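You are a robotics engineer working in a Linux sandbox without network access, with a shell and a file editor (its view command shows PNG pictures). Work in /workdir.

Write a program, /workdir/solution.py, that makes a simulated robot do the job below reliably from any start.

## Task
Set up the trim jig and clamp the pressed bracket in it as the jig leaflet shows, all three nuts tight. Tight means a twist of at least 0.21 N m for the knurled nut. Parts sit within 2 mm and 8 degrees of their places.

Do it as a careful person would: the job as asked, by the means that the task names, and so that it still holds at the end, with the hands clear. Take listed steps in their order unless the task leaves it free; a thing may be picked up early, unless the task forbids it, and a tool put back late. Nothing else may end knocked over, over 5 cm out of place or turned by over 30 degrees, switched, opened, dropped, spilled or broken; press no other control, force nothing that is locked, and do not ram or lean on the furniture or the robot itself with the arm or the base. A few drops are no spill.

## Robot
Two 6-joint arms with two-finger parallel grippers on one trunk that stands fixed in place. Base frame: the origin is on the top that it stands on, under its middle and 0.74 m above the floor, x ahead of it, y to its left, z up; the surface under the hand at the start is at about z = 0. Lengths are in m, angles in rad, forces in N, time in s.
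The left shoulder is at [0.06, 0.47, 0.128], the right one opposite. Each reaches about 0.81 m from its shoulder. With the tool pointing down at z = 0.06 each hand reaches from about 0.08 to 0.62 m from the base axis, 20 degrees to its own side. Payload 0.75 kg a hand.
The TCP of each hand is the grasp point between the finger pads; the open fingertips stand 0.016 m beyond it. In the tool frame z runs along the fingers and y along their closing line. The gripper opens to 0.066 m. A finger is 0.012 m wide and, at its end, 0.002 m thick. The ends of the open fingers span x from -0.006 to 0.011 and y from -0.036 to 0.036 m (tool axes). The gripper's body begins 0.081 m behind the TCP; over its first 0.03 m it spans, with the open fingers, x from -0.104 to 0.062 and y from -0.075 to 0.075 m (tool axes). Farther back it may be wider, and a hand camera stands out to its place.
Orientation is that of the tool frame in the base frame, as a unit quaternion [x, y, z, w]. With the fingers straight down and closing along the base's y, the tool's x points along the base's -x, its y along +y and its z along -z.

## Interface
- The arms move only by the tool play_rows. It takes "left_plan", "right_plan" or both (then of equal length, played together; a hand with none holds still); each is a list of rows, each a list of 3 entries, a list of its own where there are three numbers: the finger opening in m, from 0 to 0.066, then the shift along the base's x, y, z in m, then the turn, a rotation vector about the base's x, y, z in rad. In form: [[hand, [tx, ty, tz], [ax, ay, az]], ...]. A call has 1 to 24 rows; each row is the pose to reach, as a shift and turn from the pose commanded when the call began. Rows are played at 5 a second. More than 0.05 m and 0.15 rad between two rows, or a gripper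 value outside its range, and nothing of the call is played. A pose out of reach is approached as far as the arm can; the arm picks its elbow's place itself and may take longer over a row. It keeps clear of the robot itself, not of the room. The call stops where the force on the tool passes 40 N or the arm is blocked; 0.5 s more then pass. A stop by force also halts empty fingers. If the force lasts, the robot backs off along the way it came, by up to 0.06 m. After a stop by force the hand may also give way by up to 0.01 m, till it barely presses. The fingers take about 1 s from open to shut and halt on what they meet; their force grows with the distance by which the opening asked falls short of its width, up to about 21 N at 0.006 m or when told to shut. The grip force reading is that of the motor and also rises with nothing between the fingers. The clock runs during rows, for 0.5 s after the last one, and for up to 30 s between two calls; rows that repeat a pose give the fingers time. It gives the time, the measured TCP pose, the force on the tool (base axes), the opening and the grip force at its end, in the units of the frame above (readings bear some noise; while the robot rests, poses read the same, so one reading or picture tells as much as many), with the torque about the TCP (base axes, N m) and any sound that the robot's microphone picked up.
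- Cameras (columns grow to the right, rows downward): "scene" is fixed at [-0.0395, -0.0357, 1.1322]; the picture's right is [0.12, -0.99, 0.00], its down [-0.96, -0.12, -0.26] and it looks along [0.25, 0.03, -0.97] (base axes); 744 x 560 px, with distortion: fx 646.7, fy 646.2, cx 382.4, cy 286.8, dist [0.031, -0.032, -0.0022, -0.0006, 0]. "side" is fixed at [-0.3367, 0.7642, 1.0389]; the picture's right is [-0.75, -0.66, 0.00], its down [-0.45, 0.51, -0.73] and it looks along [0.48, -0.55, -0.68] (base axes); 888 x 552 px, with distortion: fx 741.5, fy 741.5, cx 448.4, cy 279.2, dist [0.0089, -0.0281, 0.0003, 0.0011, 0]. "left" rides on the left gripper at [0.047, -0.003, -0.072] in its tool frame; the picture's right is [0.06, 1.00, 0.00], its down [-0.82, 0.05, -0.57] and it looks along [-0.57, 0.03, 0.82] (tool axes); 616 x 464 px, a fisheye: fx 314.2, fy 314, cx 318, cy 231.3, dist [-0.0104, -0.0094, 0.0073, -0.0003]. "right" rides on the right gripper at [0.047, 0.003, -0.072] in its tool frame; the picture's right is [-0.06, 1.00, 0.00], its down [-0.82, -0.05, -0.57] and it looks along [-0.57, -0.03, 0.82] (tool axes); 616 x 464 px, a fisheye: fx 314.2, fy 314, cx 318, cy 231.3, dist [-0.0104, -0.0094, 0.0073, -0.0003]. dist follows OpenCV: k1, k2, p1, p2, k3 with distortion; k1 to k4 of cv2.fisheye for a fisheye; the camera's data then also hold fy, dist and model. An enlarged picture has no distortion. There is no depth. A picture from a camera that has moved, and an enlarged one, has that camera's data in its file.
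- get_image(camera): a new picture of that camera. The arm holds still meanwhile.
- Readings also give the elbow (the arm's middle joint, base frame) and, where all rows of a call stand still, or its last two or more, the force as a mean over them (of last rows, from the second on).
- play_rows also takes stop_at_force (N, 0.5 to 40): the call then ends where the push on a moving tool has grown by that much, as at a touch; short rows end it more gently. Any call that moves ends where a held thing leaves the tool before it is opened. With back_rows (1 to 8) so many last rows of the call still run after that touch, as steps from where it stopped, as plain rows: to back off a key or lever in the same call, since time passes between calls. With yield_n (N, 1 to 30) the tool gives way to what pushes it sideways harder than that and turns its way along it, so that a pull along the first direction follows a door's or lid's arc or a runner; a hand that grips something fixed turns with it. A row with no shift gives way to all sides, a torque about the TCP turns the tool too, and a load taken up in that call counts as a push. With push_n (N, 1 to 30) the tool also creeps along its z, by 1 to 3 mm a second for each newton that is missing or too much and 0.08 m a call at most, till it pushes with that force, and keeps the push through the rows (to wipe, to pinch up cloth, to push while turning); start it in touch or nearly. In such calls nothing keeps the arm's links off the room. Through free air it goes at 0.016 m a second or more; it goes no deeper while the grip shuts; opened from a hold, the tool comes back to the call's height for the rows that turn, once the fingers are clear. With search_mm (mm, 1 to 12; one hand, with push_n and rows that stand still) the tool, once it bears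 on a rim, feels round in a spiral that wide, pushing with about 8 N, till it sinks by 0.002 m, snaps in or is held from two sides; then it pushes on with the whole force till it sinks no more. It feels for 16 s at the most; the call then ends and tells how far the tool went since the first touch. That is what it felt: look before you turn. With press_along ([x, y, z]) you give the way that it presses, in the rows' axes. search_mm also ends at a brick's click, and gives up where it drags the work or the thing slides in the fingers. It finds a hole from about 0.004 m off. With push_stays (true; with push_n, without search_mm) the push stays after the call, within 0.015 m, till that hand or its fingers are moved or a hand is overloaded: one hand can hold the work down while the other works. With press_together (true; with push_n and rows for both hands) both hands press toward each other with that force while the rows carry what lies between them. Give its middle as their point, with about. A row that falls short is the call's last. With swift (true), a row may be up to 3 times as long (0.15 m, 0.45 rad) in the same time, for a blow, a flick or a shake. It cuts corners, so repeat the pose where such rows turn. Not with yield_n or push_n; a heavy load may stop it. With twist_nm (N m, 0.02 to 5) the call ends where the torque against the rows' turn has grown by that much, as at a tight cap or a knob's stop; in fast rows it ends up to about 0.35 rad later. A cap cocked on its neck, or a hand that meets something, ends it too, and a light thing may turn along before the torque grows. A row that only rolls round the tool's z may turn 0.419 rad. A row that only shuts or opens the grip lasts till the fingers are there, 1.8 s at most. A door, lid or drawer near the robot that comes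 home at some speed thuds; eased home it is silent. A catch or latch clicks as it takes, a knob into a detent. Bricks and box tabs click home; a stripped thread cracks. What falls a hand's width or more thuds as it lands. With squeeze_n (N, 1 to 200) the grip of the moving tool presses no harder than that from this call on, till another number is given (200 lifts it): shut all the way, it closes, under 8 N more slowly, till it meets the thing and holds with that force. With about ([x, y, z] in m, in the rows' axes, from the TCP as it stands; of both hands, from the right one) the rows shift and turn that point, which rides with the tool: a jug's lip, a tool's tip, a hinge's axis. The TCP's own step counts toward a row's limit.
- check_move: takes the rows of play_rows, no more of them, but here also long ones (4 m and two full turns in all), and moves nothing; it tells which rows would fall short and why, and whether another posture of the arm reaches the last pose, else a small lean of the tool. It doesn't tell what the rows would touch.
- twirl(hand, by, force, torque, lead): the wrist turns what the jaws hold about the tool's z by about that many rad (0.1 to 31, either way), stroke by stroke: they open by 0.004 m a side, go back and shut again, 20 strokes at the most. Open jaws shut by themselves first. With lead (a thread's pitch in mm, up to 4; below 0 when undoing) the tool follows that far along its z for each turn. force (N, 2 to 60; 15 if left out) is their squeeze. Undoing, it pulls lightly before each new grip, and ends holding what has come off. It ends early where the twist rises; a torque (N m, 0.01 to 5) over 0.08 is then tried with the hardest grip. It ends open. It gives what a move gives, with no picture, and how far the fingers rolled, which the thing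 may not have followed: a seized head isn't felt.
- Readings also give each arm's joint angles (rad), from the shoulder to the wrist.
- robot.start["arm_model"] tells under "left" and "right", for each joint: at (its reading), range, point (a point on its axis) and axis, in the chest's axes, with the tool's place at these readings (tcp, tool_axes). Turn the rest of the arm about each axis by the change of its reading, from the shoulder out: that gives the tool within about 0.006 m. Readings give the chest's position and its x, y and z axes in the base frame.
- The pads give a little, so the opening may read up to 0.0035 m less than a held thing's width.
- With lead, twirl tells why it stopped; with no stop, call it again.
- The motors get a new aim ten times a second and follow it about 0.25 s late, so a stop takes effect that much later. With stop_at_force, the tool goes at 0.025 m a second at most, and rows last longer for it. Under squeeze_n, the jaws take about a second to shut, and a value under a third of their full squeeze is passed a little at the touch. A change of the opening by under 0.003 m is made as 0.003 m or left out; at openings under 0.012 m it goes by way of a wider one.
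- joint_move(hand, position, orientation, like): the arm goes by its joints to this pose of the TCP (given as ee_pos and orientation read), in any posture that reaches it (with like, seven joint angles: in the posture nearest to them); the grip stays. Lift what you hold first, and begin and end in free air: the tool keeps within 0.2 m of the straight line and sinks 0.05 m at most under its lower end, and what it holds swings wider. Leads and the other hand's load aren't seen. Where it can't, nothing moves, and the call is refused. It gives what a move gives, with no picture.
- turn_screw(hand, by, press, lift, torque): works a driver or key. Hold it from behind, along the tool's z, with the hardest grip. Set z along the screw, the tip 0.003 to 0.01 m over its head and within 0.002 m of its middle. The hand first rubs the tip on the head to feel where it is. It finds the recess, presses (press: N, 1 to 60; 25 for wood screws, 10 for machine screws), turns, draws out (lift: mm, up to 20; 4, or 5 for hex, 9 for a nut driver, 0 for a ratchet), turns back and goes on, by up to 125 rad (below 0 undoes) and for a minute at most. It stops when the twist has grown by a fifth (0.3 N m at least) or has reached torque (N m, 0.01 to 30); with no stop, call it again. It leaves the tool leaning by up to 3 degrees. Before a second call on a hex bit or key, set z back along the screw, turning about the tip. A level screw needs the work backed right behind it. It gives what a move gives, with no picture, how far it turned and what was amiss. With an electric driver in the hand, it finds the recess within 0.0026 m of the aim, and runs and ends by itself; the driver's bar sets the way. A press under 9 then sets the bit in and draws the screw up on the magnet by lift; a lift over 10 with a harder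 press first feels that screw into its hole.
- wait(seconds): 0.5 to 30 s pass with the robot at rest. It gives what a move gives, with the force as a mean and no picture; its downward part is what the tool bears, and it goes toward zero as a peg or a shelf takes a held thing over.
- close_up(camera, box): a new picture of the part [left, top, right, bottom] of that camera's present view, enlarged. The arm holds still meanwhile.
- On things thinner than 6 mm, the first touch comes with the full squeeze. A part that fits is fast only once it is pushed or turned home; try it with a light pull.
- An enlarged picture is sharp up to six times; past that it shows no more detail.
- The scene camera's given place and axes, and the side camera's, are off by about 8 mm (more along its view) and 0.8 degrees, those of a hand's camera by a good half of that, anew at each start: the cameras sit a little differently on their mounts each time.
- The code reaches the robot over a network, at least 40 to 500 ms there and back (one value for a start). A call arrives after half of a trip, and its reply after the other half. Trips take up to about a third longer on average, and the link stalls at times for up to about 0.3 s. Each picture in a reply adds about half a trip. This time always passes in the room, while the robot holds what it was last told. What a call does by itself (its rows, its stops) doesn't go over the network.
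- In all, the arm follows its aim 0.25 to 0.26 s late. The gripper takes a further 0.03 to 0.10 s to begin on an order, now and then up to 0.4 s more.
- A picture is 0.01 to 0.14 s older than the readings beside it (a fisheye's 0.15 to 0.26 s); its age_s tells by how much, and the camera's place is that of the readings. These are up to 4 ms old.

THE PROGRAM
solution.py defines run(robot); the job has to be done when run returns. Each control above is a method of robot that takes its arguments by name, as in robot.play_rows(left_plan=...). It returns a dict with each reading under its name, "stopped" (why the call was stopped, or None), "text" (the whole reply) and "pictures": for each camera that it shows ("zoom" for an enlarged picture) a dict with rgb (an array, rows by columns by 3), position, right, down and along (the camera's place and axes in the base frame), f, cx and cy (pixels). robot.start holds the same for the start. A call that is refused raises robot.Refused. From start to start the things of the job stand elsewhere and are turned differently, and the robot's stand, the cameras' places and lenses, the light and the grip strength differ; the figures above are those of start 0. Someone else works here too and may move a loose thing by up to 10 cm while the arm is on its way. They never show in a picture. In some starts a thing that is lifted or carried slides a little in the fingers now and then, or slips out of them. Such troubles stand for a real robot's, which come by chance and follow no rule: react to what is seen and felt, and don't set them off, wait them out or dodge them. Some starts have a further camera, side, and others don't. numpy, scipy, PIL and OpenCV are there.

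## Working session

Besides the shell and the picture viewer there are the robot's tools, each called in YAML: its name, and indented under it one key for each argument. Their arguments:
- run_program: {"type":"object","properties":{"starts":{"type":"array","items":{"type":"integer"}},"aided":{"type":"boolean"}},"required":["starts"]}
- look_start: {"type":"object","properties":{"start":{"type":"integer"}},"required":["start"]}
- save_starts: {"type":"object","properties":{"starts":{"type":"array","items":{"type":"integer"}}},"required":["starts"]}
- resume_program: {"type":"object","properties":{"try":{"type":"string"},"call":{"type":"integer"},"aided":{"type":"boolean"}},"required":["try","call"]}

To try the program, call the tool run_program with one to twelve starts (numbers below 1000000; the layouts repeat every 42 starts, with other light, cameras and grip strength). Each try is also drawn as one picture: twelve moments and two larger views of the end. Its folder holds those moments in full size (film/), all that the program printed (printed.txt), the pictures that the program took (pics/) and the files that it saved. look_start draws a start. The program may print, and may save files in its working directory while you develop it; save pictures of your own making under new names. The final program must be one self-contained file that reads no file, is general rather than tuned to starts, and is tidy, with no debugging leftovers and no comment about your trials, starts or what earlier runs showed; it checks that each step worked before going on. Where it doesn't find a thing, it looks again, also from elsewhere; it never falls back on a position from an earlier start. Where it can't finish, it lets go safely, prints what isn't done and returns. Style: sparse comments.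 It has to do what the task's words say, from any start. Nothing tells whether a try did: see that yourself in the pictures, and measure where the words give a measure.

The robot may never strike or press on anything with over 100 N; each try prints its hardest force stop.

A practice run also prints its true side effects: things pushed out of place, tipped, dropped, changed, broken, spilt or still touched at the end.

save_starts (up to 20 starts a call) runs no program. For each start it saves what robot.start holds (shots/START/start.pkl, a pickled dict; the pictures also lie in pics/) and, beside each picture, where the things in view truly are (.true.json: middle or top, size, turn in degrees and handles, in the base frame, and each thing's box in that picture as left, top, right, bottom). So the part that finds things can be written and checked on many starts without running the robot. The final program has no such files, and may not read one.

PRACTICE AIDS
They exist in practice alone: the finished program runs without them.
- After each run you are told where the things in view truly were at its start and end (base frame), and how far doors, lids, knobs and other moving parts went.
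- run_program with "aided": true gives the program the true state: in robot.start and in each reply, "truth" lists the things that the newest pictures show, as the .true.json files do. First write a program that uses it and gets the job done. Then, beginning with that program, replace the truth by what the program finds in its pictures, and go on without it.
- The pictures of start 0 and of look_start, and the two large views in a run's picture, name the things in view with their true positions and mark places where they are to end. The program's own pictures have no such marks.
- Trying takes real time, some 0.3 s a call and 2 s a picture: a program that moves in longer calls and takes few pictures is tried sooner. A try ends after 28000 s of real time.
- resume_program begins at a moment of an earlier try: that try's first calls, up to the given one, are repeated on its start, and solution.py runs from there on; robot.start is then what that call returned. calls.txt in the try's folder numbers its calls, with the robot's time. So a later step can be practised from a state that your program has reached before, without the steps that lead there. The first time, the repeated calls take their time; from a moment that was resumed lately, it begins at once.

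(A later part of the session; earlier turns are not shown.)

```bash
cd /workdir; cat src/45_find.py
```

```text
# ---------------------------------------------------------------- finding things

PATCH_CELL = 1.5 * MM


def level_grid(low, high, z, cell):
    xs, ys = (np.arange(a, b, cell) for a, b in zip(low, high))
    return np.stack(np.broadcast_arrays(xs[:, None], ys[None], z), -1)


def pooled(views, P, values):
    """The mean over the views of values(view, pixels) at a grid of points; near, steep views count most."""
    total, weights = 0, np.full(P.shape[:2], 0.05, np.float32)
    for view in views:
        d = P - view.eye
        distance = np.linalg.norm(d, axis=2)
        near = distance < 0.5
        if not near.any():
            continue
        uv = view.project(P).astype(np.float32)
        weight = sample(free_pixels(view), uv) * view.inside(uv) * ramp(distance, 0.5, 0.3) * d[..., 2] ** 2 / distance ** 2
        weight = weight.astype(np.float32)
        total, weights = total + values(view, uv) * weight[..., None], weights + weight
    return total / weights[..., None], weights


def peaks(score, floor, apart):
    """Indices of the local maxima above a floor, best first."""
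    found = np.argwhere((score >= grey_dilation(score, (apart,) * score.ndim)) & (score > floor))
    return found[np.argsort(-score[tuple(found.T)])]


def coloured_spots(views, world, colours, low, high):
    """For each colour, the places at which most views see it."""
    cell, levels = 4 * MM, np.array([11, 19, 27, 35, 43, 53, 64, 76]) * MM
    votes = []
    for z in levels:
        P = level_grid(low, high, z, cell)
        vote, weight = pooled(views, P, lambda view, uv: np.dstack([sample(colour_map(view, c), uv) for c in colours]))
        vote[(world.gaps(P) < 6 * MM) | (weight < 0.5)] = -1
        votes.append(np.atleast_3d(cv2.GaussianBlur(vote, (0, 0), 1.0)))
    votes = np.array(votes)
    return {colour: [np.r_[low + cell * ij, levels[votes[:, ij[0], ij[1], k].argmax()]]
                     for ij in peaks(votes[..., k].max(0), -0.25, 5)[:12]] for k, colour in enumerate(colours)}


def nearest_views(views, p, count, things=()):
    """The views that see the place best."""
    around = p + np.vstack([np.eye(3), -np.eye(3)[:2]]) * 0.012
    worth = [np.sqrt(view.scale(p)) * visible(view, around, things).mean() ** 2
             if view.inside(view.project(p), 8) and np.linalg.norm(p - view.eye) < 0.5 else 0 for view in views]
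    return [views[i] for i in np.argsort(worth)[::-1][:count] if worth[i] > 0.3 * max(worth)]


@cache
def silhouette(kind, degrees):
    """The kind's silhouette when its axis leans by that much from the line of sight, toward the columns."""
    half = int(kind.shape.radius * 1.2 / PATCH_CELL) + 1
    uv = ((kind.body - kind.centre) @ spin(1, np.radians(degrees)).T)[:, :2] / PATCH_CELL + half
    fine = np.zeros((3 * (2 * half + 1),) * 2, np.uint8)
    fine[tuple(np.round(uv[:, ::-1] * 3 + 1).astype(int).T)] = 1
    fine = cv2.morphologyEx(fine, cv2.MORPH_CLOSE, disc(5))
    return cv2.resize(fine.astype(np.float32), (2 * half + 1,) * 2, interpolation=cv2.INTER_AREA)


def directions():
    rings = [(0, 1), (15, 6), (30, 12), (45, 18), (60, 20), (75, 24), (90, 24), (108, 20), (126, 16), (145, 10), (180, 1)]
    return np.array([spin(2, 2 * np.pi * k / n) @ spin(1, np.radians(tilt)) @ Z for tilt, n in rings for k in range(n)])


def silhouette_poses(kind, p, views, things):
    """For each direction of a round part's axis, its best pose near p and the share of its colour found there."""
    size, slack = silhouette(kind, 0).shape[0], 12
    line = (np.arange(size + 2 * slack) - size // 2 - slack) * PATCH_CELL
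    shifts = np.stack(np.meshgrid(*[np.arange(-5, 6) * 2 * MM] * 3), -1).reshape(-1, 3)
    axes = directions()
    scores, areas = np.zeros((len(axes), len(shifts))), np.zeros(len(axes))
    for view in views:
        R = frame_along(p - view.eye)
        P = p + line[None, :, None] * R[:, 0] + line[:, None, None] * R[:, 1]
        before = P[::3, ::3] - R[:, 2] * 0.008
        seen = (visible(view, before.reshape(-1, 3), things) | (before[..., 2].ravel() < 0)).reshape(before.shape[:2])
        seen = cv2.resize(seen.astype(np.float32), P.shape[:2])
        patch = sample(colour_map(view, kind.colour), view.project(P))
        patch = np.where(patch > 0, patch, patch * (0.3 + 0.7 * seen)) * view.inside(view.project(P))
        places = (shifts @ R[:, :2] / PATCH_CELL + slack)[None]
        windows = sliding_window_view(patch.astype(np.float32), (size, size)).reshape(-1, size * size)
        masks = np.array([cv2.warpAffine(silhouette(kind, int(np.round(np.degrees(np.arccos(np.clip(z, -1, 1))) / 6) * 6)),
                                         cv2.getRotationMatrix2D((size // 2,) * 2, -np.degrees(np.arctan2(y, x)), 1),
                                         (size, size)).ravel() for x, y, z in axes @ R])
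        scores += [sample(match.reshape(2 * slack + 1, -1), places)[0] for match in masks @ windows.T]
        areas += masks.sum(1)
    R = np.array([frame_along(axis) for axis in axes])
    return pose(p + shifts[scores.argmax(1)] - R @ kind.centre, R), scores.max(1) / len(views), scores.max(1) / areas


def edge_field(views, low, high, z, cell):
    """Strength and direction (as a doubled angle) of the edges that the views agree on at the level z."""
    def doubled(view, uv):
        image = sample(view.smooth(), uv)
        gx, gy = (cv2.Sobel(image, cv2.CV_32F, *order, scale=0.25) for order in ((0, 1), (1, 0)))
        power = (gx * gx + gy * gy).sum(2) + 0.01
        return np.dstack([(gy * gy - gx * gx).sum(2) / power, -2 * (gx * gy).sum(2) / power])

    return cv2.GaussianBlur(pooled(views, level_grid(low, high, z, cell), doubled)[0].astype(np.float32), (0, 0), 0.8)


@cache
def top_edges(shape):
    """The level edges that show from above."""
    edges = shape.edges(Z)
    edges = edges[(np.abs(edges[:, 5]) < 0.1) & (edges[:, 2] > 2 * MM)]
    return edges[shape.distance(edges[:, None, :3] + np.arange(1, 30, 2)[:, None] * MM * Z).min(1) > -0.2 * MM]


def level_poses(shape, views, low, high, z, yaws, count, cell=2 * MM):
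    """The likeliest poses of a shape that lies level on the height z."""
    edges = top_edges(shape)
    groups = np.round(edges[:, 2] / (8 * MM))
    layers = [edges[groups == g] for g in np.unique(groups)]
    fields = [edge_field(views, low, high, z + layer[:, 2].mean(), cell) for layer in layers]
    half = int(np.linalg.norm(edges[:, :2], axis=1).max() / cell) + 2
    scores = np.zeros((len(yaws),) + fields[0].shape[:2], np.float32)
    for score, yaw in zip(scores, yaws):
        for layer, field in zip(layers, fields):
            x, y, _, dx, dy, _ = moved(flat(0, 0, yaw), layer).T
            for k, part in enumerate((dx * dx - dy * dy, 2 * dx * dy)):
                kernel = np.zeros((2 * half + 1,) * 2, np.float32)
                np.add.at(kernel, (np.round(x / cell).astype(int) + half, np.round(y / cell).astype(int) + half), part)
                score += cv2.filter2D(field[..., k], -1, kernel / len(edges), borderType=cv2.BORDER_CONSTANT)
    return [flat(*(low + cell * ij), yaws[scores[:, ij[0], ij[1]].argmax()], z)
            for ij in peaks(scores.max(0), 0.05, 7)[:count]]


def best_fit(shape, guesses, views, doubt, things=()):
    """The best of the fits from several guesses, and its support."""
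    fits = [fit(shape, T, nearest_views(views, apply(T, shape.middle), 6), doubt, things) for T in guesses]
    return max(fits, key=lambda f: f[1], default=(None, 0.0))


def levelled(kind, T, world):
    """The pose with the part exactly upright or lying on its support, if it nearly is."""
    tilt = np.degrees(angle(T[:3, 2], Z))
    lying = kind.round and kind is not WASHERS and abs(tilt - 90) < 7
    if not (lying or min(tilt, 180 - tilt) < (9 if kind.colour != 'grey' else 2)):
        return T
    R = frame_along(T[:3, 2] * ((1, 1, 0) if lying else Z), T[:3, 0])
    level = pose(apply(T, kind.centre) - R @ kind.centre, R)
    P = apply(level, kind.skin)
    rises = np.arange(-5, 5, 0.25) * MM
    gaps = world.gaps(P + rises[:, None, None] * Z)
    beside = gaps[-1] < 2 * MM
    free = gaps[:, ~beside].min(1, initial=1) > 0
    if free[0] or not free[-1]:
        return T
    borne = P[~beside & (gaps[free.argmax()] < 0.8 * MM)]
    if kind.round and not lying and np.hypot(*(borne.mean(0) - apply(level, kind.centre))[:2]) > 6 * MM:
        return T
    return shifted(level, (rises[free.argmax()] - 0.1 * MM) * Z)


def astray(kind, T, world):
    """By how much the part would float or sink in."""
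    return max(abs(world.gaps(apply(T, kind.skin)).min()) - 1.5 * MM, 0)


def recognise(kinds, p, views, world):
    """Which of the round kinds lies at p and how: (merit, kind, pose). A merit over 1 is a sure find."""
    things = world.things()
    views = nearest_views(views, p, 7, things)
    if len(views) < 2:
        return 0.0, None, None
    trials = {kind: silhouette_poses(kind, p, views, things) for kind in kinds}
    most = max(evidence.max() for _, evidence, _ in trials.values())
    found = [(0.0, None, None)]
    for kind, (poses, evidence, share) in trials.items():
        gap = np.array([world.gaps(apply(T, kind.skin)).min() for T in poses])
        promise = evidence / max(most, 1e-9) - 20 * np.maximum(np.abs(gap) - 3 * MM, 0)
        promise[[0, -1]] += 0.1, 0.1 * (kind in (RESTS, NUTS))
        chosen = []
        for i in np.argsort(-promise):
            if promise[i] < max(promise.max() - 0.15, 0.6) or share[i] < 0.15 or len(chosen) == 5:
                break
            if any(angle(poses[i, :3, 2], poses[j, :3, 2]) < 0.6 for j in chosen):
                continue
            chosen.append(i)
            lean = 0.03 if i in (0, len(poses) - 1) else 0.2
            T, found_edges = fit(kind.shape, poses[i], views[:5], [2 * MM] * 3 + [lean] * 3, things)
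            T = levelled(kind, T, world)
            found.append((found_edges + 0.5 * evidence[i] / most + 0.3 * min(share[i], 0.7) - 40 * astray(kind, T, world)
                          + 0.04 * (T[2, 2] > 0.9999), kind, T))
            if i == 0 and found[-1][0] > 1.25:
                break
    return max(found, key=lambda f: f[0])


def find_round_parts(kinds, views, world, low, high):
    """Pegs and nuts, as (merit, kind, pose)."""
    colours = sorted({kind.colour for kind in kinds})
    found = []
    for colour, spots in coloured_spots(views, world, colours, low, high).items():
        alike = [kind for kind in ORDER if kind.colour == colour]
        for p in spots:
            if not any(kind.shape.distance(apply(inv(T), p[None]))[0] < 4 * MM for merit, kind, T in found if merit > 1):
                found += [f for f in [recognise(alike, p, views, world)] if f[1]]
    return found


def find_leaflet(views, near):
    """The leaflet's pose and its support: first by its foot, then by its sides."""
    guesses = [near @ flat(x * MM, 0, yaw) for x in range(-35, 26, 10) for yaw in (-0.04, 0.04)]
    foot, _ = max((fit(LEAFLET_FOOT, T, views, [4 * MM] + [1e-4] * 4 + [0.03]) for T in guesses), key=lambda f: f[1])
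    slid = max((foot @ at(0, y) for y in range(-110, 111, 2)), key=lambda T: support(LEAFLET_RIM, T, views))
    return fit(LEAFLET_RIM, slid, views, [2 * MM, 2 * MM, 1e-4, 1e-4, 1e-4, 0.01])


def find_fixtures(views, world):
    """Adds the leaflet, the rack, and the tray with its parts."""
    plate, sliding = world.plate, [2 * MM, 2 * MM, 1e-4, 1e-4, 1e-4, 0.02]
    yaws = yaw_of(plate) + np.radians(np.arange(-30, 31, 3))
    T, found_edges = find_leaflet(views, world.fixtures[LEAFLET_RANGE])
    if found_edges > 0.45:
        world.fixtures[LEAFLET] = T
        del world.fixtures[LEAFLET_RANGE]
    for shape, corners in ((RACK, ((-0.2, 0.13), (0.2, 0.45))), (FULL_TRAY, ((-0.25, -0.58), (0.3, -0.1)))):
        T, found_edges = best_fit(shape, level_poses(shape, views, *(plate[:2, 3] + corners), 0, yaws, 2), views, sliding)
        if found_edges > 0.3:
            world.fixtures[TRAY if shape is FULL_TRAY else shape] = T
    if TRAY in world.fixtures:
        world.parts += [Part(STRAPS if shape is STRAP else WASHERS, world.fixtures[TRAY] @ T) for shape, T in TRAY_PLACES]


def strange_edges(view, world, blur):
    """Strength and direction (as a doubled angle) of the edges that are not those of known things or the leaflet's print."""
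    gx, gy = (cv2.Sobel(view.smooth() / PACKING, cv2.CV_32F, *order, scale=0.25) for order in ((1, 0), (0, 1)))
    step = np.sqrt((gx * gx + gy * gy).sum(2)) + 1e-6
    ridge = np.maximum(step - grey_opening(step, (7, 7)) - view.grain(), 0)
    strength = ridge / (ridge + 3 * view.grain()) * (step / grey_dilation(step, (3, 3))) ** 4 * free_pixels(view)
    if LEAFLET in world.fixtures:
        for x, y in product(range(0, 142, 8), range(-200, 201, 20)):
            corners = np.array([(x + a, y + b, 1.83 * (x + a)) for a, b in oblong(5, 11)]) * MM
            uv = view.project(apply(world.fixtures[LEAFLET], corners))
            if view.inside(uv).any():
                cv2.fillConvexPoly(strength, uv.round().astype(np.int32), 0)
    things = world.things()
    for probes in (probes for thing in things if (probes := Probes(view, *thing, MM, things)).count):
        for uv, along in zip(probes.uv, probes.normal[:, ::-1] * (1, -1) * 6 * MM * probes.scale[:, None]):
            cv2.line(strength, *np.round([uv - along, uv + along]).astype(int).tolist(), 0, 4)
    doubled = np.dstack([(gy * gy - gx * gx).sum(2), -2 * (gx * gy).sum(2)]) * (strength / step ** 2)[..., None]
    return cv2.GaussianBlur(doubled, (0, 0), blur) * np.float32(blur)


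class EdgeSpace:
    """Cells of space, each with a matrix M such that d M d tells how well the views agree on a strange edge along d."""

    CELL = 2.5 * MM

    def __init__(self, views, world, low, high):
        self.P = np.stack([level_grid(low, high, z, self.CELL).astype(np.float32) for z in np.arange(-1, 40) * self.CELL], 2)
        self.gaps = np.array([world.gaps(layer) for layer in self.P])
        self.M = np.zeros(self.P.shape + (3,), np.float32)
        for view in views:
            image = strange_edges(view, world, 0.5 * self.CELL * view.scale(self.P.mean((0, 1, 2))))
            for M, P, gaps in zip(self.M, self.P, self.gaps):
                uv, weight = view.project(P), ramp(gaps, MM, 3 * MM) / len(views)
                c, s = (sample(image, uv).transpose(2, 0, 1) * view.inside(uv) * weight)[..., None, None]
                b = unit(np.cross(P - view.eye, view.T[:3, 0]))
                a = unit(np.cross(b, P - view.eye))
                aa, ab, bb = (u[..., None] * v[..., None, :] for u, v in ((a, a), (a, b), (b, b)))
                M += c * (aa - bb) + s * (ab + ab.swapaxes(-1, -2))

    def cells(self, T, point):
        ijk = np.round((T[:, :3, :3] @ point + T[:, :3, 3] - self.P[0, 0, 0]) / self.CELL).astype(int)
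        return np.ravel_multi_index(ijk.T, self.gaps.shape, 'clip')

    def strongest(self, count):
        """Frames whose z axes lie on the strongest edges near the known things."""
        power = np.sqrt(np.einsum('...ij,...ij', self.M, self.M)) * (self.gaps < FAR)
        cells = tuple(peaks(power, 0, 3)[:count].T)
        return pose(self.P[cells], [frame_along(d) for d in np.linalg.eigh(self.M[cells])[1][..., -1]])

    def scores(self, kind, T):
        """How well the upper edges, both along and across, are seen at poses T; 0 where the part would not rest."""
        gap = np.min([self.gaps.flat[self.cells(T, point)] for point in kind.skin[::len(kind.skin) // 30]], 0)
        resting = (np.abs(gap) < 4.5 * MM) & (T[:, 2, 2] > -0.2)
        edges, sums, T = top_edges(kind.shape), np.zeros((2, len(T))), T[resting]
        for edge in edges[::len(edges) // 70 + 1]:
            d, M = T[:, :3, :3] @ edge[3:], self.M.reshape(-1, 3, 3)[self.cells(T, edge[:3])]
            sums[int(abs(edge[3]) > 0.9), resting] += np.einsum('ni,nij,nj->n', d, M, d)
        return np.maximum(sums, 0).prod(0)


def tumbled_poses(kind, views, world, low, high, count=6):
    """The likeliest poses at any tilt: the part's edges are laid on edges in space, and the best trials are bred."""
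    space, rng = EdgeSpace(views, world, low, high), np.random.default_rng(0)
    seeds, edges = space.strongest(800), top_edges(kind.shape)
    on_edge = inv(pose(np.tile(edges[:, :3], (2, 1)), [frame_along(d) for d in np.vstack([edges[:, 3:], -edges[:, 3:]])]))
    T = np.zeros((0, 4, 4))
    for n in [100000] * 5:
        T = np.concatenate([T, rng.choice(seeds, n) @ pose(R=spin(2, rng.uniform(0, 2 * np.pi, n))) @ rng.choice(on_edge, n)])
        T = T[np.argsort(-space.scores(kind, T))[:400]]
    for spread in np.geomspace(4 * MM, MM, 10):
        x = rng.normal(0, spread, (30 * len(T), 6)) * (rng.random((30 * len(T), 6)) < 0.4)
        x[:len(T)] = 0
        trials = np.tile(T, (30, 1, 1)) @ pose(x[:, :3], turn(x[:, 3:] * (2, 1, 1) / kind.shape.radius))
        T = trials.reshape(30, -1, 4, 4)[space.scores(kind, trials).reshape(30, -1).argmax(0), np.arange(len(T))]
    best = []
    for A in T[np.argsort(-space.scores(kind, T))]:
        if len(best) < count and all(np.abs(apply(A, kind.skin) - apply(B, kind.skin)).max() > 10 * MM for B in best):
            best.append(A)
    return best


def overhang(kind, T, world):
    """How far the part's centre of mass would lie beyond what bears it."""
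    P = apply(T, kind.skin)
    gaps = world.gaps(P)
    borne = P[gaps < max(gaps.min(), 0) + 2.5 * MM] - apply(T, kind.centre)
    return max((borne @ spin(2, np.arange(16) * np.pi / 8)[..., 0].T).min(0).max(), 0)


def discount(shape, T, views, things, known):
    """What to take off a fit's support where little of the shape shows, or its edges are those of known things."""
    borrowed, count = 0.0, 1e-3
    for view in nearest_views(views, apply(T, shape.middle), 6):
        if view not in known:
            known[view] = [p for p in (Probes(view, *thing, MM, things) for thing in things) if p.count]
        probes = Probes(view, shape, T, MM, things)
        if probes.count:
            shared = np.zeros(probes.count, bool)
            for other in known[view]:
                d = probes.uv[:, None] - other.uv
                shared |= ((np.abs((d * other.normal).sum(2)) < 1.5) & (np.linalg.norm(d, axis=2) < 6 * MM * other.scale)
                           & (np.abs(probes.normal @ other.normal.T) > 0.96)).any(1)
            borrowed, count = borrowed + np.maximum(probes.support(T) - 0.3, 0)[shared].sum(), count + probes.count
    return borrowed / count + max(0.3 * np.sqrt(len(shape.edges(Z)) / count) - 0.2, 0)


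def find_flat_parts(kind, views, world, low, high, tumbled):
    """Brackets, straps or washers, as (merit, kind, pose)."""
    shape, things, found, known = kind.shape, world.things(), [], {}
    yaws = np.radians([0] if kind.round else np.arange(0, 180, 2.5) if kind is BRACKETS else np.arange(0, 360, 6))
    guesses = tumbled_poses(kind, views, world, low, high) if tumbled else []
    for z in np.array([0, 9, 19, 28, 38, 50] if kind is BRACKETS else [0, 4, 9, 15, 19, 26, 34, 41, 51, 59, 67]) * MM:
        levels = level_poses(shape, views, low, high, z, yaws, 20)
        levels = [T for T in levels if np.mean(world.gaps(apply(T, kind.body[::37])) < 0) < 0.3][:4]
        guesses += [T for T in levels if abs(world.gaps(apply(T, kind.skin)).min()) < 5 * MM]
    for T in guesses:
        T, found_edges = best_fit(shape, [T], views, [2 * MM] * 3 + [3 * MM / shape.radius] * 3, things)
        T = levelled(kind, right_way_round(T, views) if kind is BRACKETS else T, world)
        merit = 0.7 + found_edges - 40 * astray(kind, T, world) - min(10 * overhang(kind, T, world), 0.12)
        flush = np.mean(world.gaps(apply(T, top_edges(shape)[:, :3])) < 1.2 * MM)
        if merit > 0.85 and flush < 0.4:
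            found.append((merit - discount(shape, T, views, things, known), kind, T))
    return found


def find_parts(kinds, views, world, low=-np.inf, high=np.inf, tumbled=False):
    """Parts of these kinds that the world does not know yet, as (merit, kind, pose), best first."""
    low, high = np.maximum(low, world.table[0]), np.minimum(high, world.table[1])
    coloured = [kind for kind in kinds if kind.colour != 'grey']
    found = find_round_parts(coloured, views, world, low, high) if coloured else []
    found += [f for kind in kinds if kind not in coloured for f in find_flat_parts(kind, views, world, low, high, tumbled)]
    return sorted(found, key=lambda f: -f[0])


def right_way_round(T, views):
    """The bracket's pose, turned by half a turn if its pin holes are seen on the other flange."""
    near = [view for view in views if view.scale(T[:3, 3]) > 700]
    turned = T @ flat(0, 0, np.pi)
    return turned if support(PIN_HOLES, turned, near) > support(PIN_HOLES, T, near) + 0.15 else T
```

```bash
cd /workdir; cat src/40_world.py src/42_kinds.py
```

```text
# ---------------------------------------------------------------- the room, and moving in it

FAR = 0.025
TABLE = np.array([(-0.38, -0.592), (0.385, 0.58)])  # from the plate's middle; walls stand at the right and beyond


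def shell(low, high, step):
    """Points on the faces of a box."""
    grid = np.stack(np.meshgrid(*(np.linspace(a, b, int(np.ceil((b - a) / step)) + 1) for a, b in zip(low, high))), -1)
    grid = grid.reshape(-1, len(low))
    return grid[(np.isclose(grid, low) | np.isclose(grid, high)).any(1)]


def finger_points():
    points = []
    for z in np.array([16, 13, 10, 6, 1, -5, -12, -20, -29, -39, -50, -62, -74]) * MM:
        x0, x1, y0, y1 = (np.interp(z, FINGER[:, 0], column) for column in FINGER.T[1:])
        step = 3.5 * MM + (16 * MM - z) / 9
        points.append(np.c_[(ring := shell((x0, y0), (x1, y1), step)), np.full(len(ring), z)])
    return np.vstack(points)


FINGER_POINTS = finger_points()
BODY_POINTS = np.vstack([shell((-36, -75, -108), (36, 75, -78), 15), shell((-110, -26, -138), (-36, 26, -93), 15),
                         shell((36, -18, -95), (63, 18, -71), 13)]) * MM


def hand_points(opening):
    """Points on the hand in the tool frame, and the room that each needs beyond what a fingertip needs."""
    finger = FINGER_POINTS + Y * opening / 2
    points = np.vstack([finger, finger * (1, -1, 1), BODY_POINTS])
    return points, np.clip(-0.07 * points[:, 2], 0, 6 * MM)


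class Part:
    def __init__(self, kind, T):
        self.kind, self.T, self.seat = kind, T, None
        self.snug, self.twists = False, []

    @property
    def middle(self):
        return apply(self.T, self.kind.shape.middle)


class World:
    """What is known to stand where."""

    def __init__(self, arms):
        self.robot_body = [(MAST, pose())] + [(SHOULDER, pose(arm.base * (1, 1, 0))) for arm in arms]
        self.fixtures = {PLATE: np.eye(4)}
        self.parts = []

    @property
    def plate(self):
        return self.fixtures[PLATE]

    @property
    def table(self):
        return self.plate[:2, 3] + TABLE

    def loose(self, kind=None):
        return [part for part in self.parts if part.seat is None and kind in (None, part.kind)]

    def missing(self, kind):
        return len(kind.seats) - sum(part.kind is kind for part in self.parts)

    def free_seats(self, kind):
        taken = [part.seat for part in self.parts if part.kind is kind]
        return {i: self.plate @ T for i, T in enumerate(kind.seats) if i not in taken}

    def note_seat(self, part):
        """Notes in which seat the part sits, if in any. A nut counts as seated once it is on its stud."""
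        kind, part.seat = part.kind, None
        marks = kind.shape.box * (0, 0, 1) if kind.round else kind.skin
        for i, seat in self.free_seats(kind).items():
            for T in seat @ kind.symmetries[::24 if kind.round else 1]:
                off = apply(part.T, marks) - apply(T, marks)
                rise = off[:, 2] - (np.clip(off[0, 2], 0, kind.short) if kind is NUTS else 0)
                if np.linalg.norm(off[:, :2], axis=1).max() < 2.8 * MM and np.abs(rise - 0.4 * MM).max() < 2 * MM:
                    part.seat, part.T = i, shifted(seat, (off[0, 2] - rise[0]) * Z)
                    return

    def without(self, *parts):
        world = copy(self)
        world.parts = [other for other in self.parts if other not in parts]
        return world

    def things(self, *without):
        return (self.robot_body + list(self.fixtures.items())
                + [(part.kind.shape, part.T) for part in self.parts if part not in without])

    def gaps(self, P, *without):
        """Distance from each point to the nearest thing, cut off at FAR."""
        (_, right), (beyond, _) = self.table
        gap = np.minimum(np.minimum(P[..., 2], FAR), np.minimum(P[..., 1] - right, beyond - P[..., 0]))
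        low, high = (f(P.reshape(-1, 3), 0) for f in (np.min, np.max))
        for shape, T in self.things(*without):
            middle, half = apply(T, shape.middle), np.abs(T[:3, :3]) @ (shape.box[1] - shape.middle) + FAR
            if (middle + half < low).any() or (middle - half > high).any():
                continue
            near = P[..., 2] < middle[2] + half[2]
            for k in (0, 1):
                near &= np.abs(P[..., k] - middle[k]) < half[k]
            if near.any():
                gap[near] = np.minimum(gap[near], shape.distance(apply(inv(T), P[near]), FAR))
        return gap

    def room(self, arm, q, opening, *without, load=None):
        """The least clearance of the arm, and of points that it carries, at each set of joint angles."""
        upper, fore, tool = arm.links(np.atleast_2d(q))
        points, need = hand_points(opening)
        if load is not None:
            points, need = np.vstack([points, load]), np.r_[need, np.zeros(len(load))]
        P = points @ np.swapaxes(tool[:, :3, :3], 1, 2) + tool[:, None, :3, 3]
        gap = np.minimum(self.gaps(P, *without), SHOULDER_GUARD.distance(P - arm.base * (1, 1, 0), FAR))
        gap = np.where(gap < FAR, gap - need, FAR).min(1)
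        links = np.concatenate([T[:, None, :3, 3] + T[:, None, :3, 2] * along[:, None] for T, along in
                                ((tool, np.linspace(-0.13, -0.22, 5)), (fore, np.linspace(0, FOREARM, 11)),
                                 (upper, np.array([UPPER])))], 1)
        ball = np.vstack([np.eye(3), -np.eye(3)]) * 0.03
        wide = self.gaps(links[:, :, None] + ball, *without).min((1, 2))
        return np.minimum(gap, np.where(wide < FAR, wide - 0.012, FAR))


def resampled(path, arm):
    """Joint angles along a path of waypoints, close enough together to check for collisions."""
    out = []
    for a, b in zip(path, path[1:]):
        sweep = np.abs(b - a) @ np.array([0.55, 0.55, 0.45, 0.25, 0.25, 0.12])
        out.append(np.linspace(a, b, int(sweep / 0.015) + 2))
    return np.vstack(out)


def raised(arm, q, rise):
    """Joint angles with the hand higher up, and drawn in where the reach asks for it."""
    T = arm.fk(q)
    inward = unit((arm.base - T[:3, 3]) * (1, 1, 0))
    options, margin = arm.ik(shifted(T, rise * Z + np.linspace(0, rise, 6)[:, None] * inward))
    return options[(margin > 0).argmax()] if (margin > 0).any() else None


def route(world, arm, start, goal, opening, *without, load=None):
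    """Waypoints from start to goal with the most room, or None."""
    ends = world.room(arm, np.array([start, goal]), opening, *without, load=load)
    high = lambda q: np.r_[q[0], arm.ik(pose(arm.base * (1, 1, 0) + (0.27, 0, 0.26), DOWN))[0][1:5], q[5]]
    best = (-np.inf, None)
    for level, home in ((0, 0), (0.11, 0), (0.14, 0), (0.18, 0), (0.23, 0), (0.18, 1), (0.23, 1)):
        a, b = (raised(arm, q, max(level - arm.fk(q)[2, 3], 0)) if level else q for q in (start, goal))
        if a is None or b is None:
            continue
        path = [start, a] + [high(a), high(b)] * home + [b, goal]
        points = resampled(path, arm)
        tcp = arm.fk(points)[:, :3, 3]
        wanted = np.minimum(0.018, np.minimum(*(end + 0.25 * np.linalg.norm(tcp - tcp[i], axis=1) - 3 * MM
                                                for end, i in zip(ends, (0, -1)))))
        room = world.room(arm, points, opening, *without, load=load)
        spare = (room - wanted).min()
        if spare > best[0] and room.min() > min(ends.min(), 4 * MM) - 2 * MM:
            best = spare, [q for q, before in zip(path[1:], path) if np.abs(q - before).max() > 1e-3] or [goal]
        if best[0] >= 0:
            break
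    return best[1]


def view_poses(arm, point, distance, steepness, headings):
    """Tool poses from which the camera sees the point, clear of the fingers, from these directions."""
    R = spin(2, headings) @ spin(1, steepness + 0.38 - np.pi / 2) @ DOWN
    sight = spin(2, headings) @ np.array([np.cos(steepness), 0, -np.sin(steepness)])
    return pose(point - distance * sight - R @ arm.mount[:3, 3], R)
# ---------------------------------------------------------------- the kinds of parts

class Hold:
    """A way to hold a part: the pads' point (tool x, z) lies on the part's point; all in mm and degrees."""

    def __init__(self, point, pad, pitch, width, cost=0.0, frame=np.eye(3), final=True):
        R = frame @ spin(1, -np.radians(pitch)) @ DOWN
        self.G = pose((np.array(point) - R @ (pad[0], 0, pad[1])) * MM, R)
        self.width, self.cost, self.final = width * MM, cost, final

    def at(self, G):
        hold = copy(self)
        hold.G = G
        return hold


PITCHES = (0, 15, -15, 28, -28, 40, -40, 50, -50, 62, -62, 76, -76, 90, -90, 110, -110, 130, -130, 155, -155, 180)
END_ON = (-15, -28, -40)  # the camera looks along the part and sees its lean poorly
ENDWISE = spin(0, np.pi / 2)


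def peg_holds(width, length, heights):
    holds = [Hold((0, 0, height), pad, pitch, width, cost + extra + 0.2 * (pitch in END_ON), final=abs(pitch) < 65)
             for height, cost in heights for pad, extra in (((3.5, 7), 0), ((4.5, 10.5), 0.08)) for pitch in PITCHES]
    holds += [Hold((0, 0, 6), (4.5, 12.5), pitch, 11.8, 0.9, final=False) for pitch in (90, -90, 70, -70, 110, -110)]
    if length < 50:
        holds.append(Hold((0, 0, length / 2), (4, 9), 0, length, 0.8, ENDWISE, False))
    return holds


def bar_holds(points, pad, width, frame):
    return [Hold(point, pad, pitch, width, cost + abs(pitch) / 150, frame @ spin(2, yaw))
            for point, cost in points for yaw in (0, np.pi) for pitch in PITCHES[:7]]


class Kind:
    """A kind of part. Its seats are given in the plate's frame. It slides into them over the depth, is let go
    short of them by so much, and then falls by so much (all in mm)."""

    def __init__(self, name, shape, colour, mass, seats, depth, holds, flips=False, short=0, fall=0):
        self.name, self.shape, self.colour, self.mass = name, shape, colour, mass
        self.seats = [at(*seat[:3]) @ flat(0, 0, np.radians(seat[3]) if seat[3:] else 0) for seat in seats]
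        self.depth, self.short, self.fall, self.holds = depth * MM, short * MM, fall * MM, holds
        self.round = isinstance(shape.solids[0][0], Turned)
        self.symmetries = pose(R=spin(2, np.arange(24 if self.round else 1) * np.pi / 12))
        if flips:
            over = pose(shape.middle * (0, 0, 2), spin(0, np.pi))
            self.symmetries = np.concatenate([self.symmetries, over @ self.symmetries])
        step = max(shape.radius / 25, 0.8 * MM)
        grid = np.stack(np.meshgrid(*(np.arange(a + step / 2, b, step) for a, b in shape.box.T)), -1).reshape(-1, 3)
        self.body = grid[shape.distance(grid) < 0]
        self.centre = self.body.mean(0) * ((0, 0, 1) if self.round else 1)
        lines = shape.edges(X)[:, :3]
        if self.round:
            lines = np.vstack([lines @ spin(2, a) for a in np.arange(4) * np.pi / 4])
        self.skin = lines[np.unique(np.floor(lines / (4 * MM)), axis=0, return_index=True)[1]]


RESTS = Kind('rest button', REST, 'black', 0.07, [(32, 0, 6), (-32, 96, 6), (-32, -96, 6)], 12,
             peg_holds(22, 32, [(24.5, 0), (28, 0.2), (20, 0.1)]))
PINS = Kind('locating pin', PIN, 'brass', 0.08, [(32, 96, 6), (32, -96, 6)], 12,
            peg_holds(22, 46, [(24.5, 0), (28, 0.2), (20, 0.1)]))
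HEELS = Kind('heel post', HEEL, 'blue', 0.07, [(96, 0, 6), (-96, 96, 6), (-96, -96, 6)], 12,
             peg_holds(22, 40, [(26, 0), (30, 0.2), (20, 0.1)]))
GUIDES = Kind('guide post', GUIDE, 'red', 0.06, [(0, 128, 6), (0, -128, 6)], 12,
              peg_holds(20.7, 72, [(38, 0), (50, 0.1), (26, 0.1)]))
BRACKETS = Kind('bracket', BRACKET, 'grey', 0.25, [(0, 0, 38)], 14,
                bar_holds([((0, 0, 18), 0), ((0, 20, 18), 0.5), ((0, -20, 18), 0.5)], (3.5, 7), 40, spin(2, np.pi / 2)))
STRAPS = Kind('strap', STRAP, 'grey', 0.06, [(x, y, 41, 180 * (x > 0)) for x, y in STUDS], 25.7,
              bar_holds([((-5, 0, 5), 0), ((-20, 0, 5), 0.3), ((10, 0, 5), 0.3)], (4.5, 12.5), 24, np.eye(3)), True)
WASHERS = Kind('washer', WASHER, 'grey', 0.01, [(x, y, 51) for x, y in STUDS], 15.7,
               [Hold((0, 0, 2), (4.5, z), pitch, 24, cost + abs(pitch) / 150)
                for z, cost in ((11, 0), (14.7, 0.4)) for pitch in PITCHES[:7]], True, short=3, fall=3)
NUTS = Kind('nut', NUT, 'brass', 0.04, [(x, y, 55) for x, y in STUDS], 11.7,
            [Hold((0, 0, 11.5 if abs(pitch) < 120 else 8.5), pad, pitch, 27.5, cost, final=abs(pitch) < 65)
             for pad, cost in (((3.5, 7), 0), ((4.5, 11), 0.08)) for pitch in PITCHES]
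            + [Hold((0, 0, 8.5), (4, 9), 0, 17, 0.8, ENDWISE, False)], short=7.4)
PEGS = [RESTS, PINS, HEELS, GUIDES]
ORDER = PEGS + [BRACKETS, STRAPS, WASHERS, NUTS]
```

```bash
cd /workdir; cat dev/stress3.py; ls runs/043_start164 | head -40; grep -n -i -E "washer|TROUBLE|drop" runs/043_start164/log.txt | cut -c1-200 | head -60; cat runs/043_start164/printed.txt | tail -20
```

```text
import random
_Job2=Job
class Job(_Job2):
    """drops parts on purpose into tight spots (practice only)"""
    def __init__(s,robot):
        _Job2.__init__(s,robot); s.rng=random.Random(int(1e6*abs(robot.start['left_ee_pos'][0]+robot.start['right_ft_force'][0])))
        s.left={'strap':1,'washer':1,s.rng.choice(['locating pin','heel post','guide post','rest button']):1}
    def put(s,part,hold,stance):
        k=part.kind.name; arm=stance.arm
        if s.left.get(k) and stance.place.seat is not None:
            s.left[k]=0
            load=apply(inv(hold.G),part.kind.skin)
            if k!='strap':
                f=s.rng.uniform(0.6,0.97)
                path=route(s.world,arm,arm.q,arm.ik(shifted(stance.tool,LIFT*Z))[0],arm.opening,part,load=load)
                if path:
                    Q=resampled([arm.q]+path,arm); arm.follow(list(Q[1:int(f*len(Q))+2][::-4][::-1]))
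            else:
                s.travel(arm,arm.ik(shifted(stance.tool,LIFT*Z))[0],held=part,load=load)
                d=(s.world.plate[:3,3]-stance.tool[:3,3])*(1,1,0)
                arm.follow(arm.line(shifted(arm.tool,s.rng.uniform(0.1,0.7)*d+(0,0.03*(abs(d[1])<0.04),0))),rest=3)
            note('DROP',k,0,arm.tool[:3,3]/MM,apply(inv(s.world.plate),arm.tool[:3,3])/MM)
            arm.grip(min(arm.width+0.008,OPEN)); arm.grip(0.0)
            if arm.width<3*MM: return False,hold
        return _Job2.put(s,part,hold,stance)
    def search_near(s,kind,p,reach,close=False):
        views=s.look_around(p,0.2 if kind is not BRACKETS else 0.25)
        if not close: save_state('v%d.pkl'%s.robot.n,(s.arms,s.world,kind,p,reach,[dict({k:x for k,x in v.__dict__.items() if k!='cache'}) for v in views]))
        s.take_in(find_parts([kind],views,s.world,p[:2]-reach,p[:2]+reach,True),close,LIKELY if close else SURE)
    def step(s,kind):
        return s.robot.n<1050 and _Job2.step(s,kind)
calls.txt
ck.pkl
film
film.png
log.txt
n0082_relocate.jpg
n0089_fixture.jpg
n0089_held.jpg
n0095_relocate.jpg
n0097_relocate.jpg
n0105_fixture.jpg
n0105_held.jpg
n0114_relocate.jpg
n0118_relocate.jpg
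n0125_fixture.jpg
n0125_held.jpg
n0132_relocate.jpg
n0134_relocate.jpg
n0141_fixture.jpg
n0141_held.jpg
n0148_relocate.jpg
n0151_relocate.jpg
n0161_fixture.jpg
n0161_held.jpg
n0168_relocate.jpg
n0172_relocate.jpg
n0180_fixture.jpg
n0180_held.jpg
n0190_relocate.jpg
n0192_relocate.jpg
n0199_fixture.jpg
n0199_held.jpg
n0213_relocate.jpg
n0216_relocate.jpg
n0223_fixture.jpg
n0223_held.jpg
n0232_relocate.jpg
n0235_relocate.jpg
n0243_fixture.jpg
n0243_held.jpg
127:279 DROP guide post 0.0 [325.33 -21.16  99.77] [-14.74 132.87  99.77]
130:282 TROUBLE the guide post is not where it should be stopped in row 4 (left hand): the held thing left the tool; the commanded pose is now the measured one
176:371 DROP strap 0.0 [ 286.98 -234.88  103.94] [-51.87 -81.07 103.94]
178:373 TROUBLE the strap is not where it should be 
221:447 == install washer 116.98
222:447 -- washer r(283,-370,32 t0 o39) r(279,-55,71 t0 o39)
226:456 DROP washer 0.0 [285.34 -66.33 116.66] [-54.47  87.48 116.66]
227:458 PRINT Recovering: the washer is not where it should be.
228:458 TROUBLE the washer is not where it should be 
230:469 find washer 1.13 [ 287.73 -111.05   19.91] 0.0
231:478 find washer 1.15 [ 287.93 -111.14   19.94] 0.0
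232:478 -- washer r(279,-462,32 t0 o39) r(279,-55,71 t0 o39)
242:494 -- washer r(281,-416,32 t0 o39) r(404,-159,71 t0 o39)
246:502 PRINT Setting the washer down: the right arm was stopped: stopped in row 5 (right hand): the held thing left the tool; the commanded pose is now the measured one.
247:502 PRINT Recovering: the washer is not where it should be.
248:502 TROUBLE the washer is not where it should be stopped in row 5 (right hand): the held thing left the tool; the commanded pose is now the measured one
250:513 find washer 1.26 [ 368.67 -317.98   11.7 ] 89.87
253:520 PRINT Recovering: the washer is not where it should be.
254:520 TROUBLE the washer is not where it should be 
256:532 find washer 1.35 [ 381.14 -322.46    2.07] 0.0
257:532 -- washer r(380,-318,17 t0 o39) r(402,-159,71 t0 o39)
267:547 PRINT Recovering: the washer is not where it should be.
268:547 TROUBLE the washer is not where it should be 
270:557 find washer 1.12 [ 287.77 -111.26   19.92] 0.0
271:566 find washer 1.09 [ 287.91 -111.28   19.9 ] 0.0
272:566 PRINT Recovering: the washer is not where it should be.
273:566 TROUBLE the washer is not where it should be 
275:577 find washer 1.07 [ 287.78 -111.23   20.  ] 0.0
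276:586 find washer 1.07 [ 287.8  -111.09   20.03] 0.0
277:586 find washer 1.07 [ 287.79 -111.11   20.01] 0.0
278:586 find washer 1.06 [ 287.79 -111.12   20.02] 0.0
279:586 find washer 1.06 [ 287.83 -111.11   20.  ] 0.0
280:586 find washer 1.06 [ 287.81 -111.12   20.01] 0.0
281:586 find washer 1.06 [ 287.82 -111.11   20.02] 0.0
282:586 find washer 1.05 [ 287.82 -111.1    20.01] 0.0
283:586 find washer 0.95 [277.47 -64.96  57.11] 0.0
284:586 find washer 1.07 [ 287.77 -111.25   19.99] 0.0
285:595 find washer 1.1 [ 287.89 -111.21   19.99] 0.0
286:595 PRINT Recovering: the washer is not where it should be.
287:595 TROUBLE the washer is not where it should be 
289:606 find washer 1.03 [ 287.81 -111.06   19.99] 0.0
290:615 find washer 1.02 [ 287.96 -111.18   20.04] 0.0
291:615 find washer 1.02 [ 287.99 -111.24   20.  ] 0.0
292:615 find washer 1.0 [ 287.95 -111.25   20.09] 0.0
293:615 find washer 1.0 [ 287.95 -111.2    20.04] 0.0
294:615 find washer 1.0 [ 287.94 -111.21   20.05] 0.0
295:615 find washer 0.99 [ 288.   -111.16   20.04] 0.0
296:615 find washer 0.98 [ 287.99 -111.23   20.06] 0.0
297:615 find washer 0.87 [277.51 -65.    60.12] 3.99
298:615 find washer 1.01 [ 287.8  -111.09   20.08] 0.0
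299:624 find washer 1.01 [ 287.76 -111.31   20.09] 0.0
300:624 find washer 1.01 [ 287.78 -111.28   20.06] 0.0
301:624 find washer 1.01 [ 287.78 -111.3    20.07] 0.0
302:624 find washer 1.0 [ 287.78 -111.34   20.07] 0.0
303:624 find washer 1.0 [ 287.76 -111.38   20.06] 0.0
304:624 find washer 0.99 [ 287.78 -111.37   20.05] 0.0
305:624 find washer 0.99 [ 287.77 -111.35   20.09] 0.0
306:624 find washer 0.86 [277.4  -64.97  60.18] 3.09
307:624 find washer 0.85 [298.52 -63.59  52.23] 7.24
308:624 find washer 1.01 [ 287.83 -111.07   20.06] 0.0
The bracket is clamped and all three nuts are tight.
```

```bash
cd /workdir; sed -n 221,375p runs/043_start164/log.txt | cut -c1-170 | grep -v "find washer 1.0" 
```

```text
447 == install washer 116.98
447 -- washer r(283,-370,32 t0 o39) r(279,-55,71 t0 o39)
450 relocate 0.59 [ 0.84 -0.34  0.33] 0.0
452 landed [-0.49 -0.96 -1.04  5.82 -4.6  -0.91] None
453 gripped [-0.42 -0.68  0.03  5.48 -0.56 -2.38] 21.8
456 DROP washer 0.0 [285.34 -66.33 116.66] [-54.47  87.48 116.66]
458 PRINT Recovering: the washer is not where it should be.
458 TROUBLE the washer is not where it should be 
458 TEXT 
469 find washer 1.13 [ 287.73 -111.05   19.91] 0.0
478 find washer 1.15 [ 287.93 -111.14   19.94] 0.0
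478 -- washer r(279,-462,32 t0 o39) r(279,-55,71 t0 o39)
481 relocate 0.65 [0.62 0.44 0.41] 0.0
483 landed [-0.59 -0.38 -1.6   1.57 -2.09 -6.08] None
485 gripped [ 0.66  1.15  0.51  1.75 -8.27  5.81] 21.4
488 held 0.6 [ 0.34  0.1  -0.24] [-0.04  0.02 -0.  ]
488 fixture 0.4 [ 0.43  0.51 -0.36]
489 settled [ 0.43  0.88 -0.46 -3.52 -4.25  1.31] 0.0 0.0
490 entered [ -0.62   0.47   7.29  17.31 -11.94   0.65]
491 pushed [-0.96 -0.89 -1.66  8.28  0.18  0.94]
494 relocate 0.82 [0.11 0.36 0.49] 0.04
494 -- washer r(281,-416,32 t0 o39) r(404,-159,71 t0 o39)
496 relocate 0.68 [-0.09 -0.31  0.43] 0.0
498 landed [-0.93 -0.7  -2.64 -3.69  3.21  5.37] None
500 gripped [ 0.66 -0.04 -0.11 -1.27 -7.7   4.06] 22.1
502 PRINT Setting the washer down: the right arm was stopped: stopped in row 5 (right hand): the held thing left the tool; the commanded pose is now the measured one.
502 PRINT Recovering: the washer is not where it should be.
502 TROUBLE the washer is not where it should be stopped in row 5 (right hand): the held thing left the tool; the commanded pose is now the measured one
502 TEXT stopped in row 5 (right hand): the held thing left the tool; the commanded pose is now the measured one
513 find washer 1.26 [ 368.67 -317.98   11.7 ] 89.87
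515 relocate 0.75 [-0.23  0.33  0.5 ] 0.92
520 shoved [-0.3  -0.55  0.18  0.93 -3.17  2.95] [ 20.78 -12.     0.  ] 17.19
520 PRINT Recovering: the washer is not where it should be.
520 TROUBLE the washer is not where it should be 
520 TEXT 
532 find washer 1.35 [ 381.14 -322.46    2.07] 0.0
532 -- washer r(380,-318,17 t0 o39) r(402,-159,71 t0 o39)
534 relocate 0.91 [-0.51  0.17  0.82] 0.01
536 landed [ 0.18  1.12 -1.24  2.   -0.59  1.62] None
537 gripped [ 0.23  0.93 -0.76 -3.4  -1.49  1.38] 22.1
541 held 0.55 [ 0.82  0.05 -1.89] [-0.02  2.91  0.  ]
541 fixture 0.46 [ 0.15 -0.64  0.57]
542 settled [ 0.67  0.6  -1.68 -2.15 -0.89 -2.59] 0.0 0.0
543 entered [  0.27  -0.62   6.99   5.74 -12.5   -2.56]
544 pushed [-0.77 -0.87 -1.11 -2.49 -1.06 -3.71]
547 relocate 0.81 [ 0.59 -0.27  0.67] 0.09
547 PRINT Recovering: the washer is not where it should be.
547 TROUBLE the washer is not where it should be 
547 TEXT 
557 find washer 1.12 [ 287.77 -111.26   19.92] 0.0
566 PRINT Recovering: the washer is not where it should be.
566 TROUBLE the washer is not where it should be 
566 TEXT 
586 find washer 0.95 [277.47 -64.96  57.11] 0.0
595 find washer 1.1 [ 287.89 -111.21   19.99] 0.0
595 PRINT Recovering: the washer is not where it should be.
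595 TROUBLE the washer is not where it should be 
595 TEXT 
615 find washer 0.99 [ 288.   -111.16   20.04] 0.0
615 find washer 0.98 [ 287.99 -111.23   20.06] 0.0
615 find washer 0.87 [277.51 -65.    60.12] 3.99
624 find washer 0.99 [ 287.78 -111.37   20.05] 0.0
624 find washer 0.99 [ 287.77 -111.35   20.09] 0.0
624 find washer 0.86 [277.4  -64.97  60.18] 3.09
624 find washer 0.85 [298.52 -63.59  52.23] 7.24
633 find washer 0.99 [ 287.95 -111.14   19.92] 0.0
633 find washer 0.99 [ 287.91 -111.14   19.96] 0.0
633 find washer 0.98 [ 287.91 -111.12   19.97] 0.0
633 find washer 0.98 [ 287.93 -111.16   19.92] 0.0
633 find washer 0.98 [ 287.94 -111.1    19.91] 0.0
633 find washer 0.97 [ 287.95 -111.13   20.15] 0.0
633 find washer 0.97 [277.46 -65.04  56.97] 0.0
642 find washer 0.99 [ 287.82 -111.31   19.94] 0.0
651 find washer 0.97 [277.62 -64.97  57.09] 0.0
669 find washer 0.96 [277.64 -65.23  57.05] 0.0
669 find washer 0.97 [275.88 -57.6   58.08] 14.67
678 find washer 0.91 [ 240.8  -244.87   52.55] 0.0
687 find washer 0.86 [ 275.29 -249.6    61.48] 5.5
687 find washer 0.88 [275.69 -54.68  69.24] 13.97
696 find washer 1.14 [275.94 -58.06  56.99] 0.0
696 -- washer r(277,-62,72 t0 o39) r(279,-251,71 t0 o39)
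699 relocate 0.83 [ 0.31 -0.27 -2.84] 0.04
701 landed [ 0.94  0.09 -1.39  0.89 -4.47 -0.08] None
702 gripped [ 0.39  0.66  0.2  -0.1  -3.33  1.13] 22.7
705 held 0.68 [ 3.53 -0.08  0.91] [ 0.01 -0.1   0.  ]
705 fixture 0.41 [0.18 0.07 0.03]
707 settled [ 0.1  -0.47  0.58 -1.44 -1.33 -0.03] 0.0 0.0
708 entered [ -0.46   0.75   5.69  16.77 -22.07   0.77]
709 pushed [-1.51  0.04 -0.55  1.05 -4.44 -1.53]
712 relocate 0.8 [0.97 0.2  0.36] 0.21
712 == install nut 390.62
712 -- nut r(434,-365,23 t0 o42) r(408,-155,85 t0 o42)
714 relocate 0.69 [0.5  0.25 1.15] 0.02
716 landed [ 0.23  0.76 -1.43  1.74  0.46 -0.44] None
718 gripped [ 0.56  0.64  1.31  4.29 -2.92  1.15] 26.2
721 held 0.7 [-0.09  0.12 -0.21] [-0.01  0.08 -0.  ]
721 fixture 0.71 [0.76 0.18 0.27]
723 settled [-0.36  0.19  0.68  0.96 -6.39  3.43] 0.0 0.0
724 entered [ -0.27  -0.02   3.43   8.14 -15.76   2.73]
725 pushed [-0.5  -0.12 -0.95 -1.96  6.58 -1.86]
```

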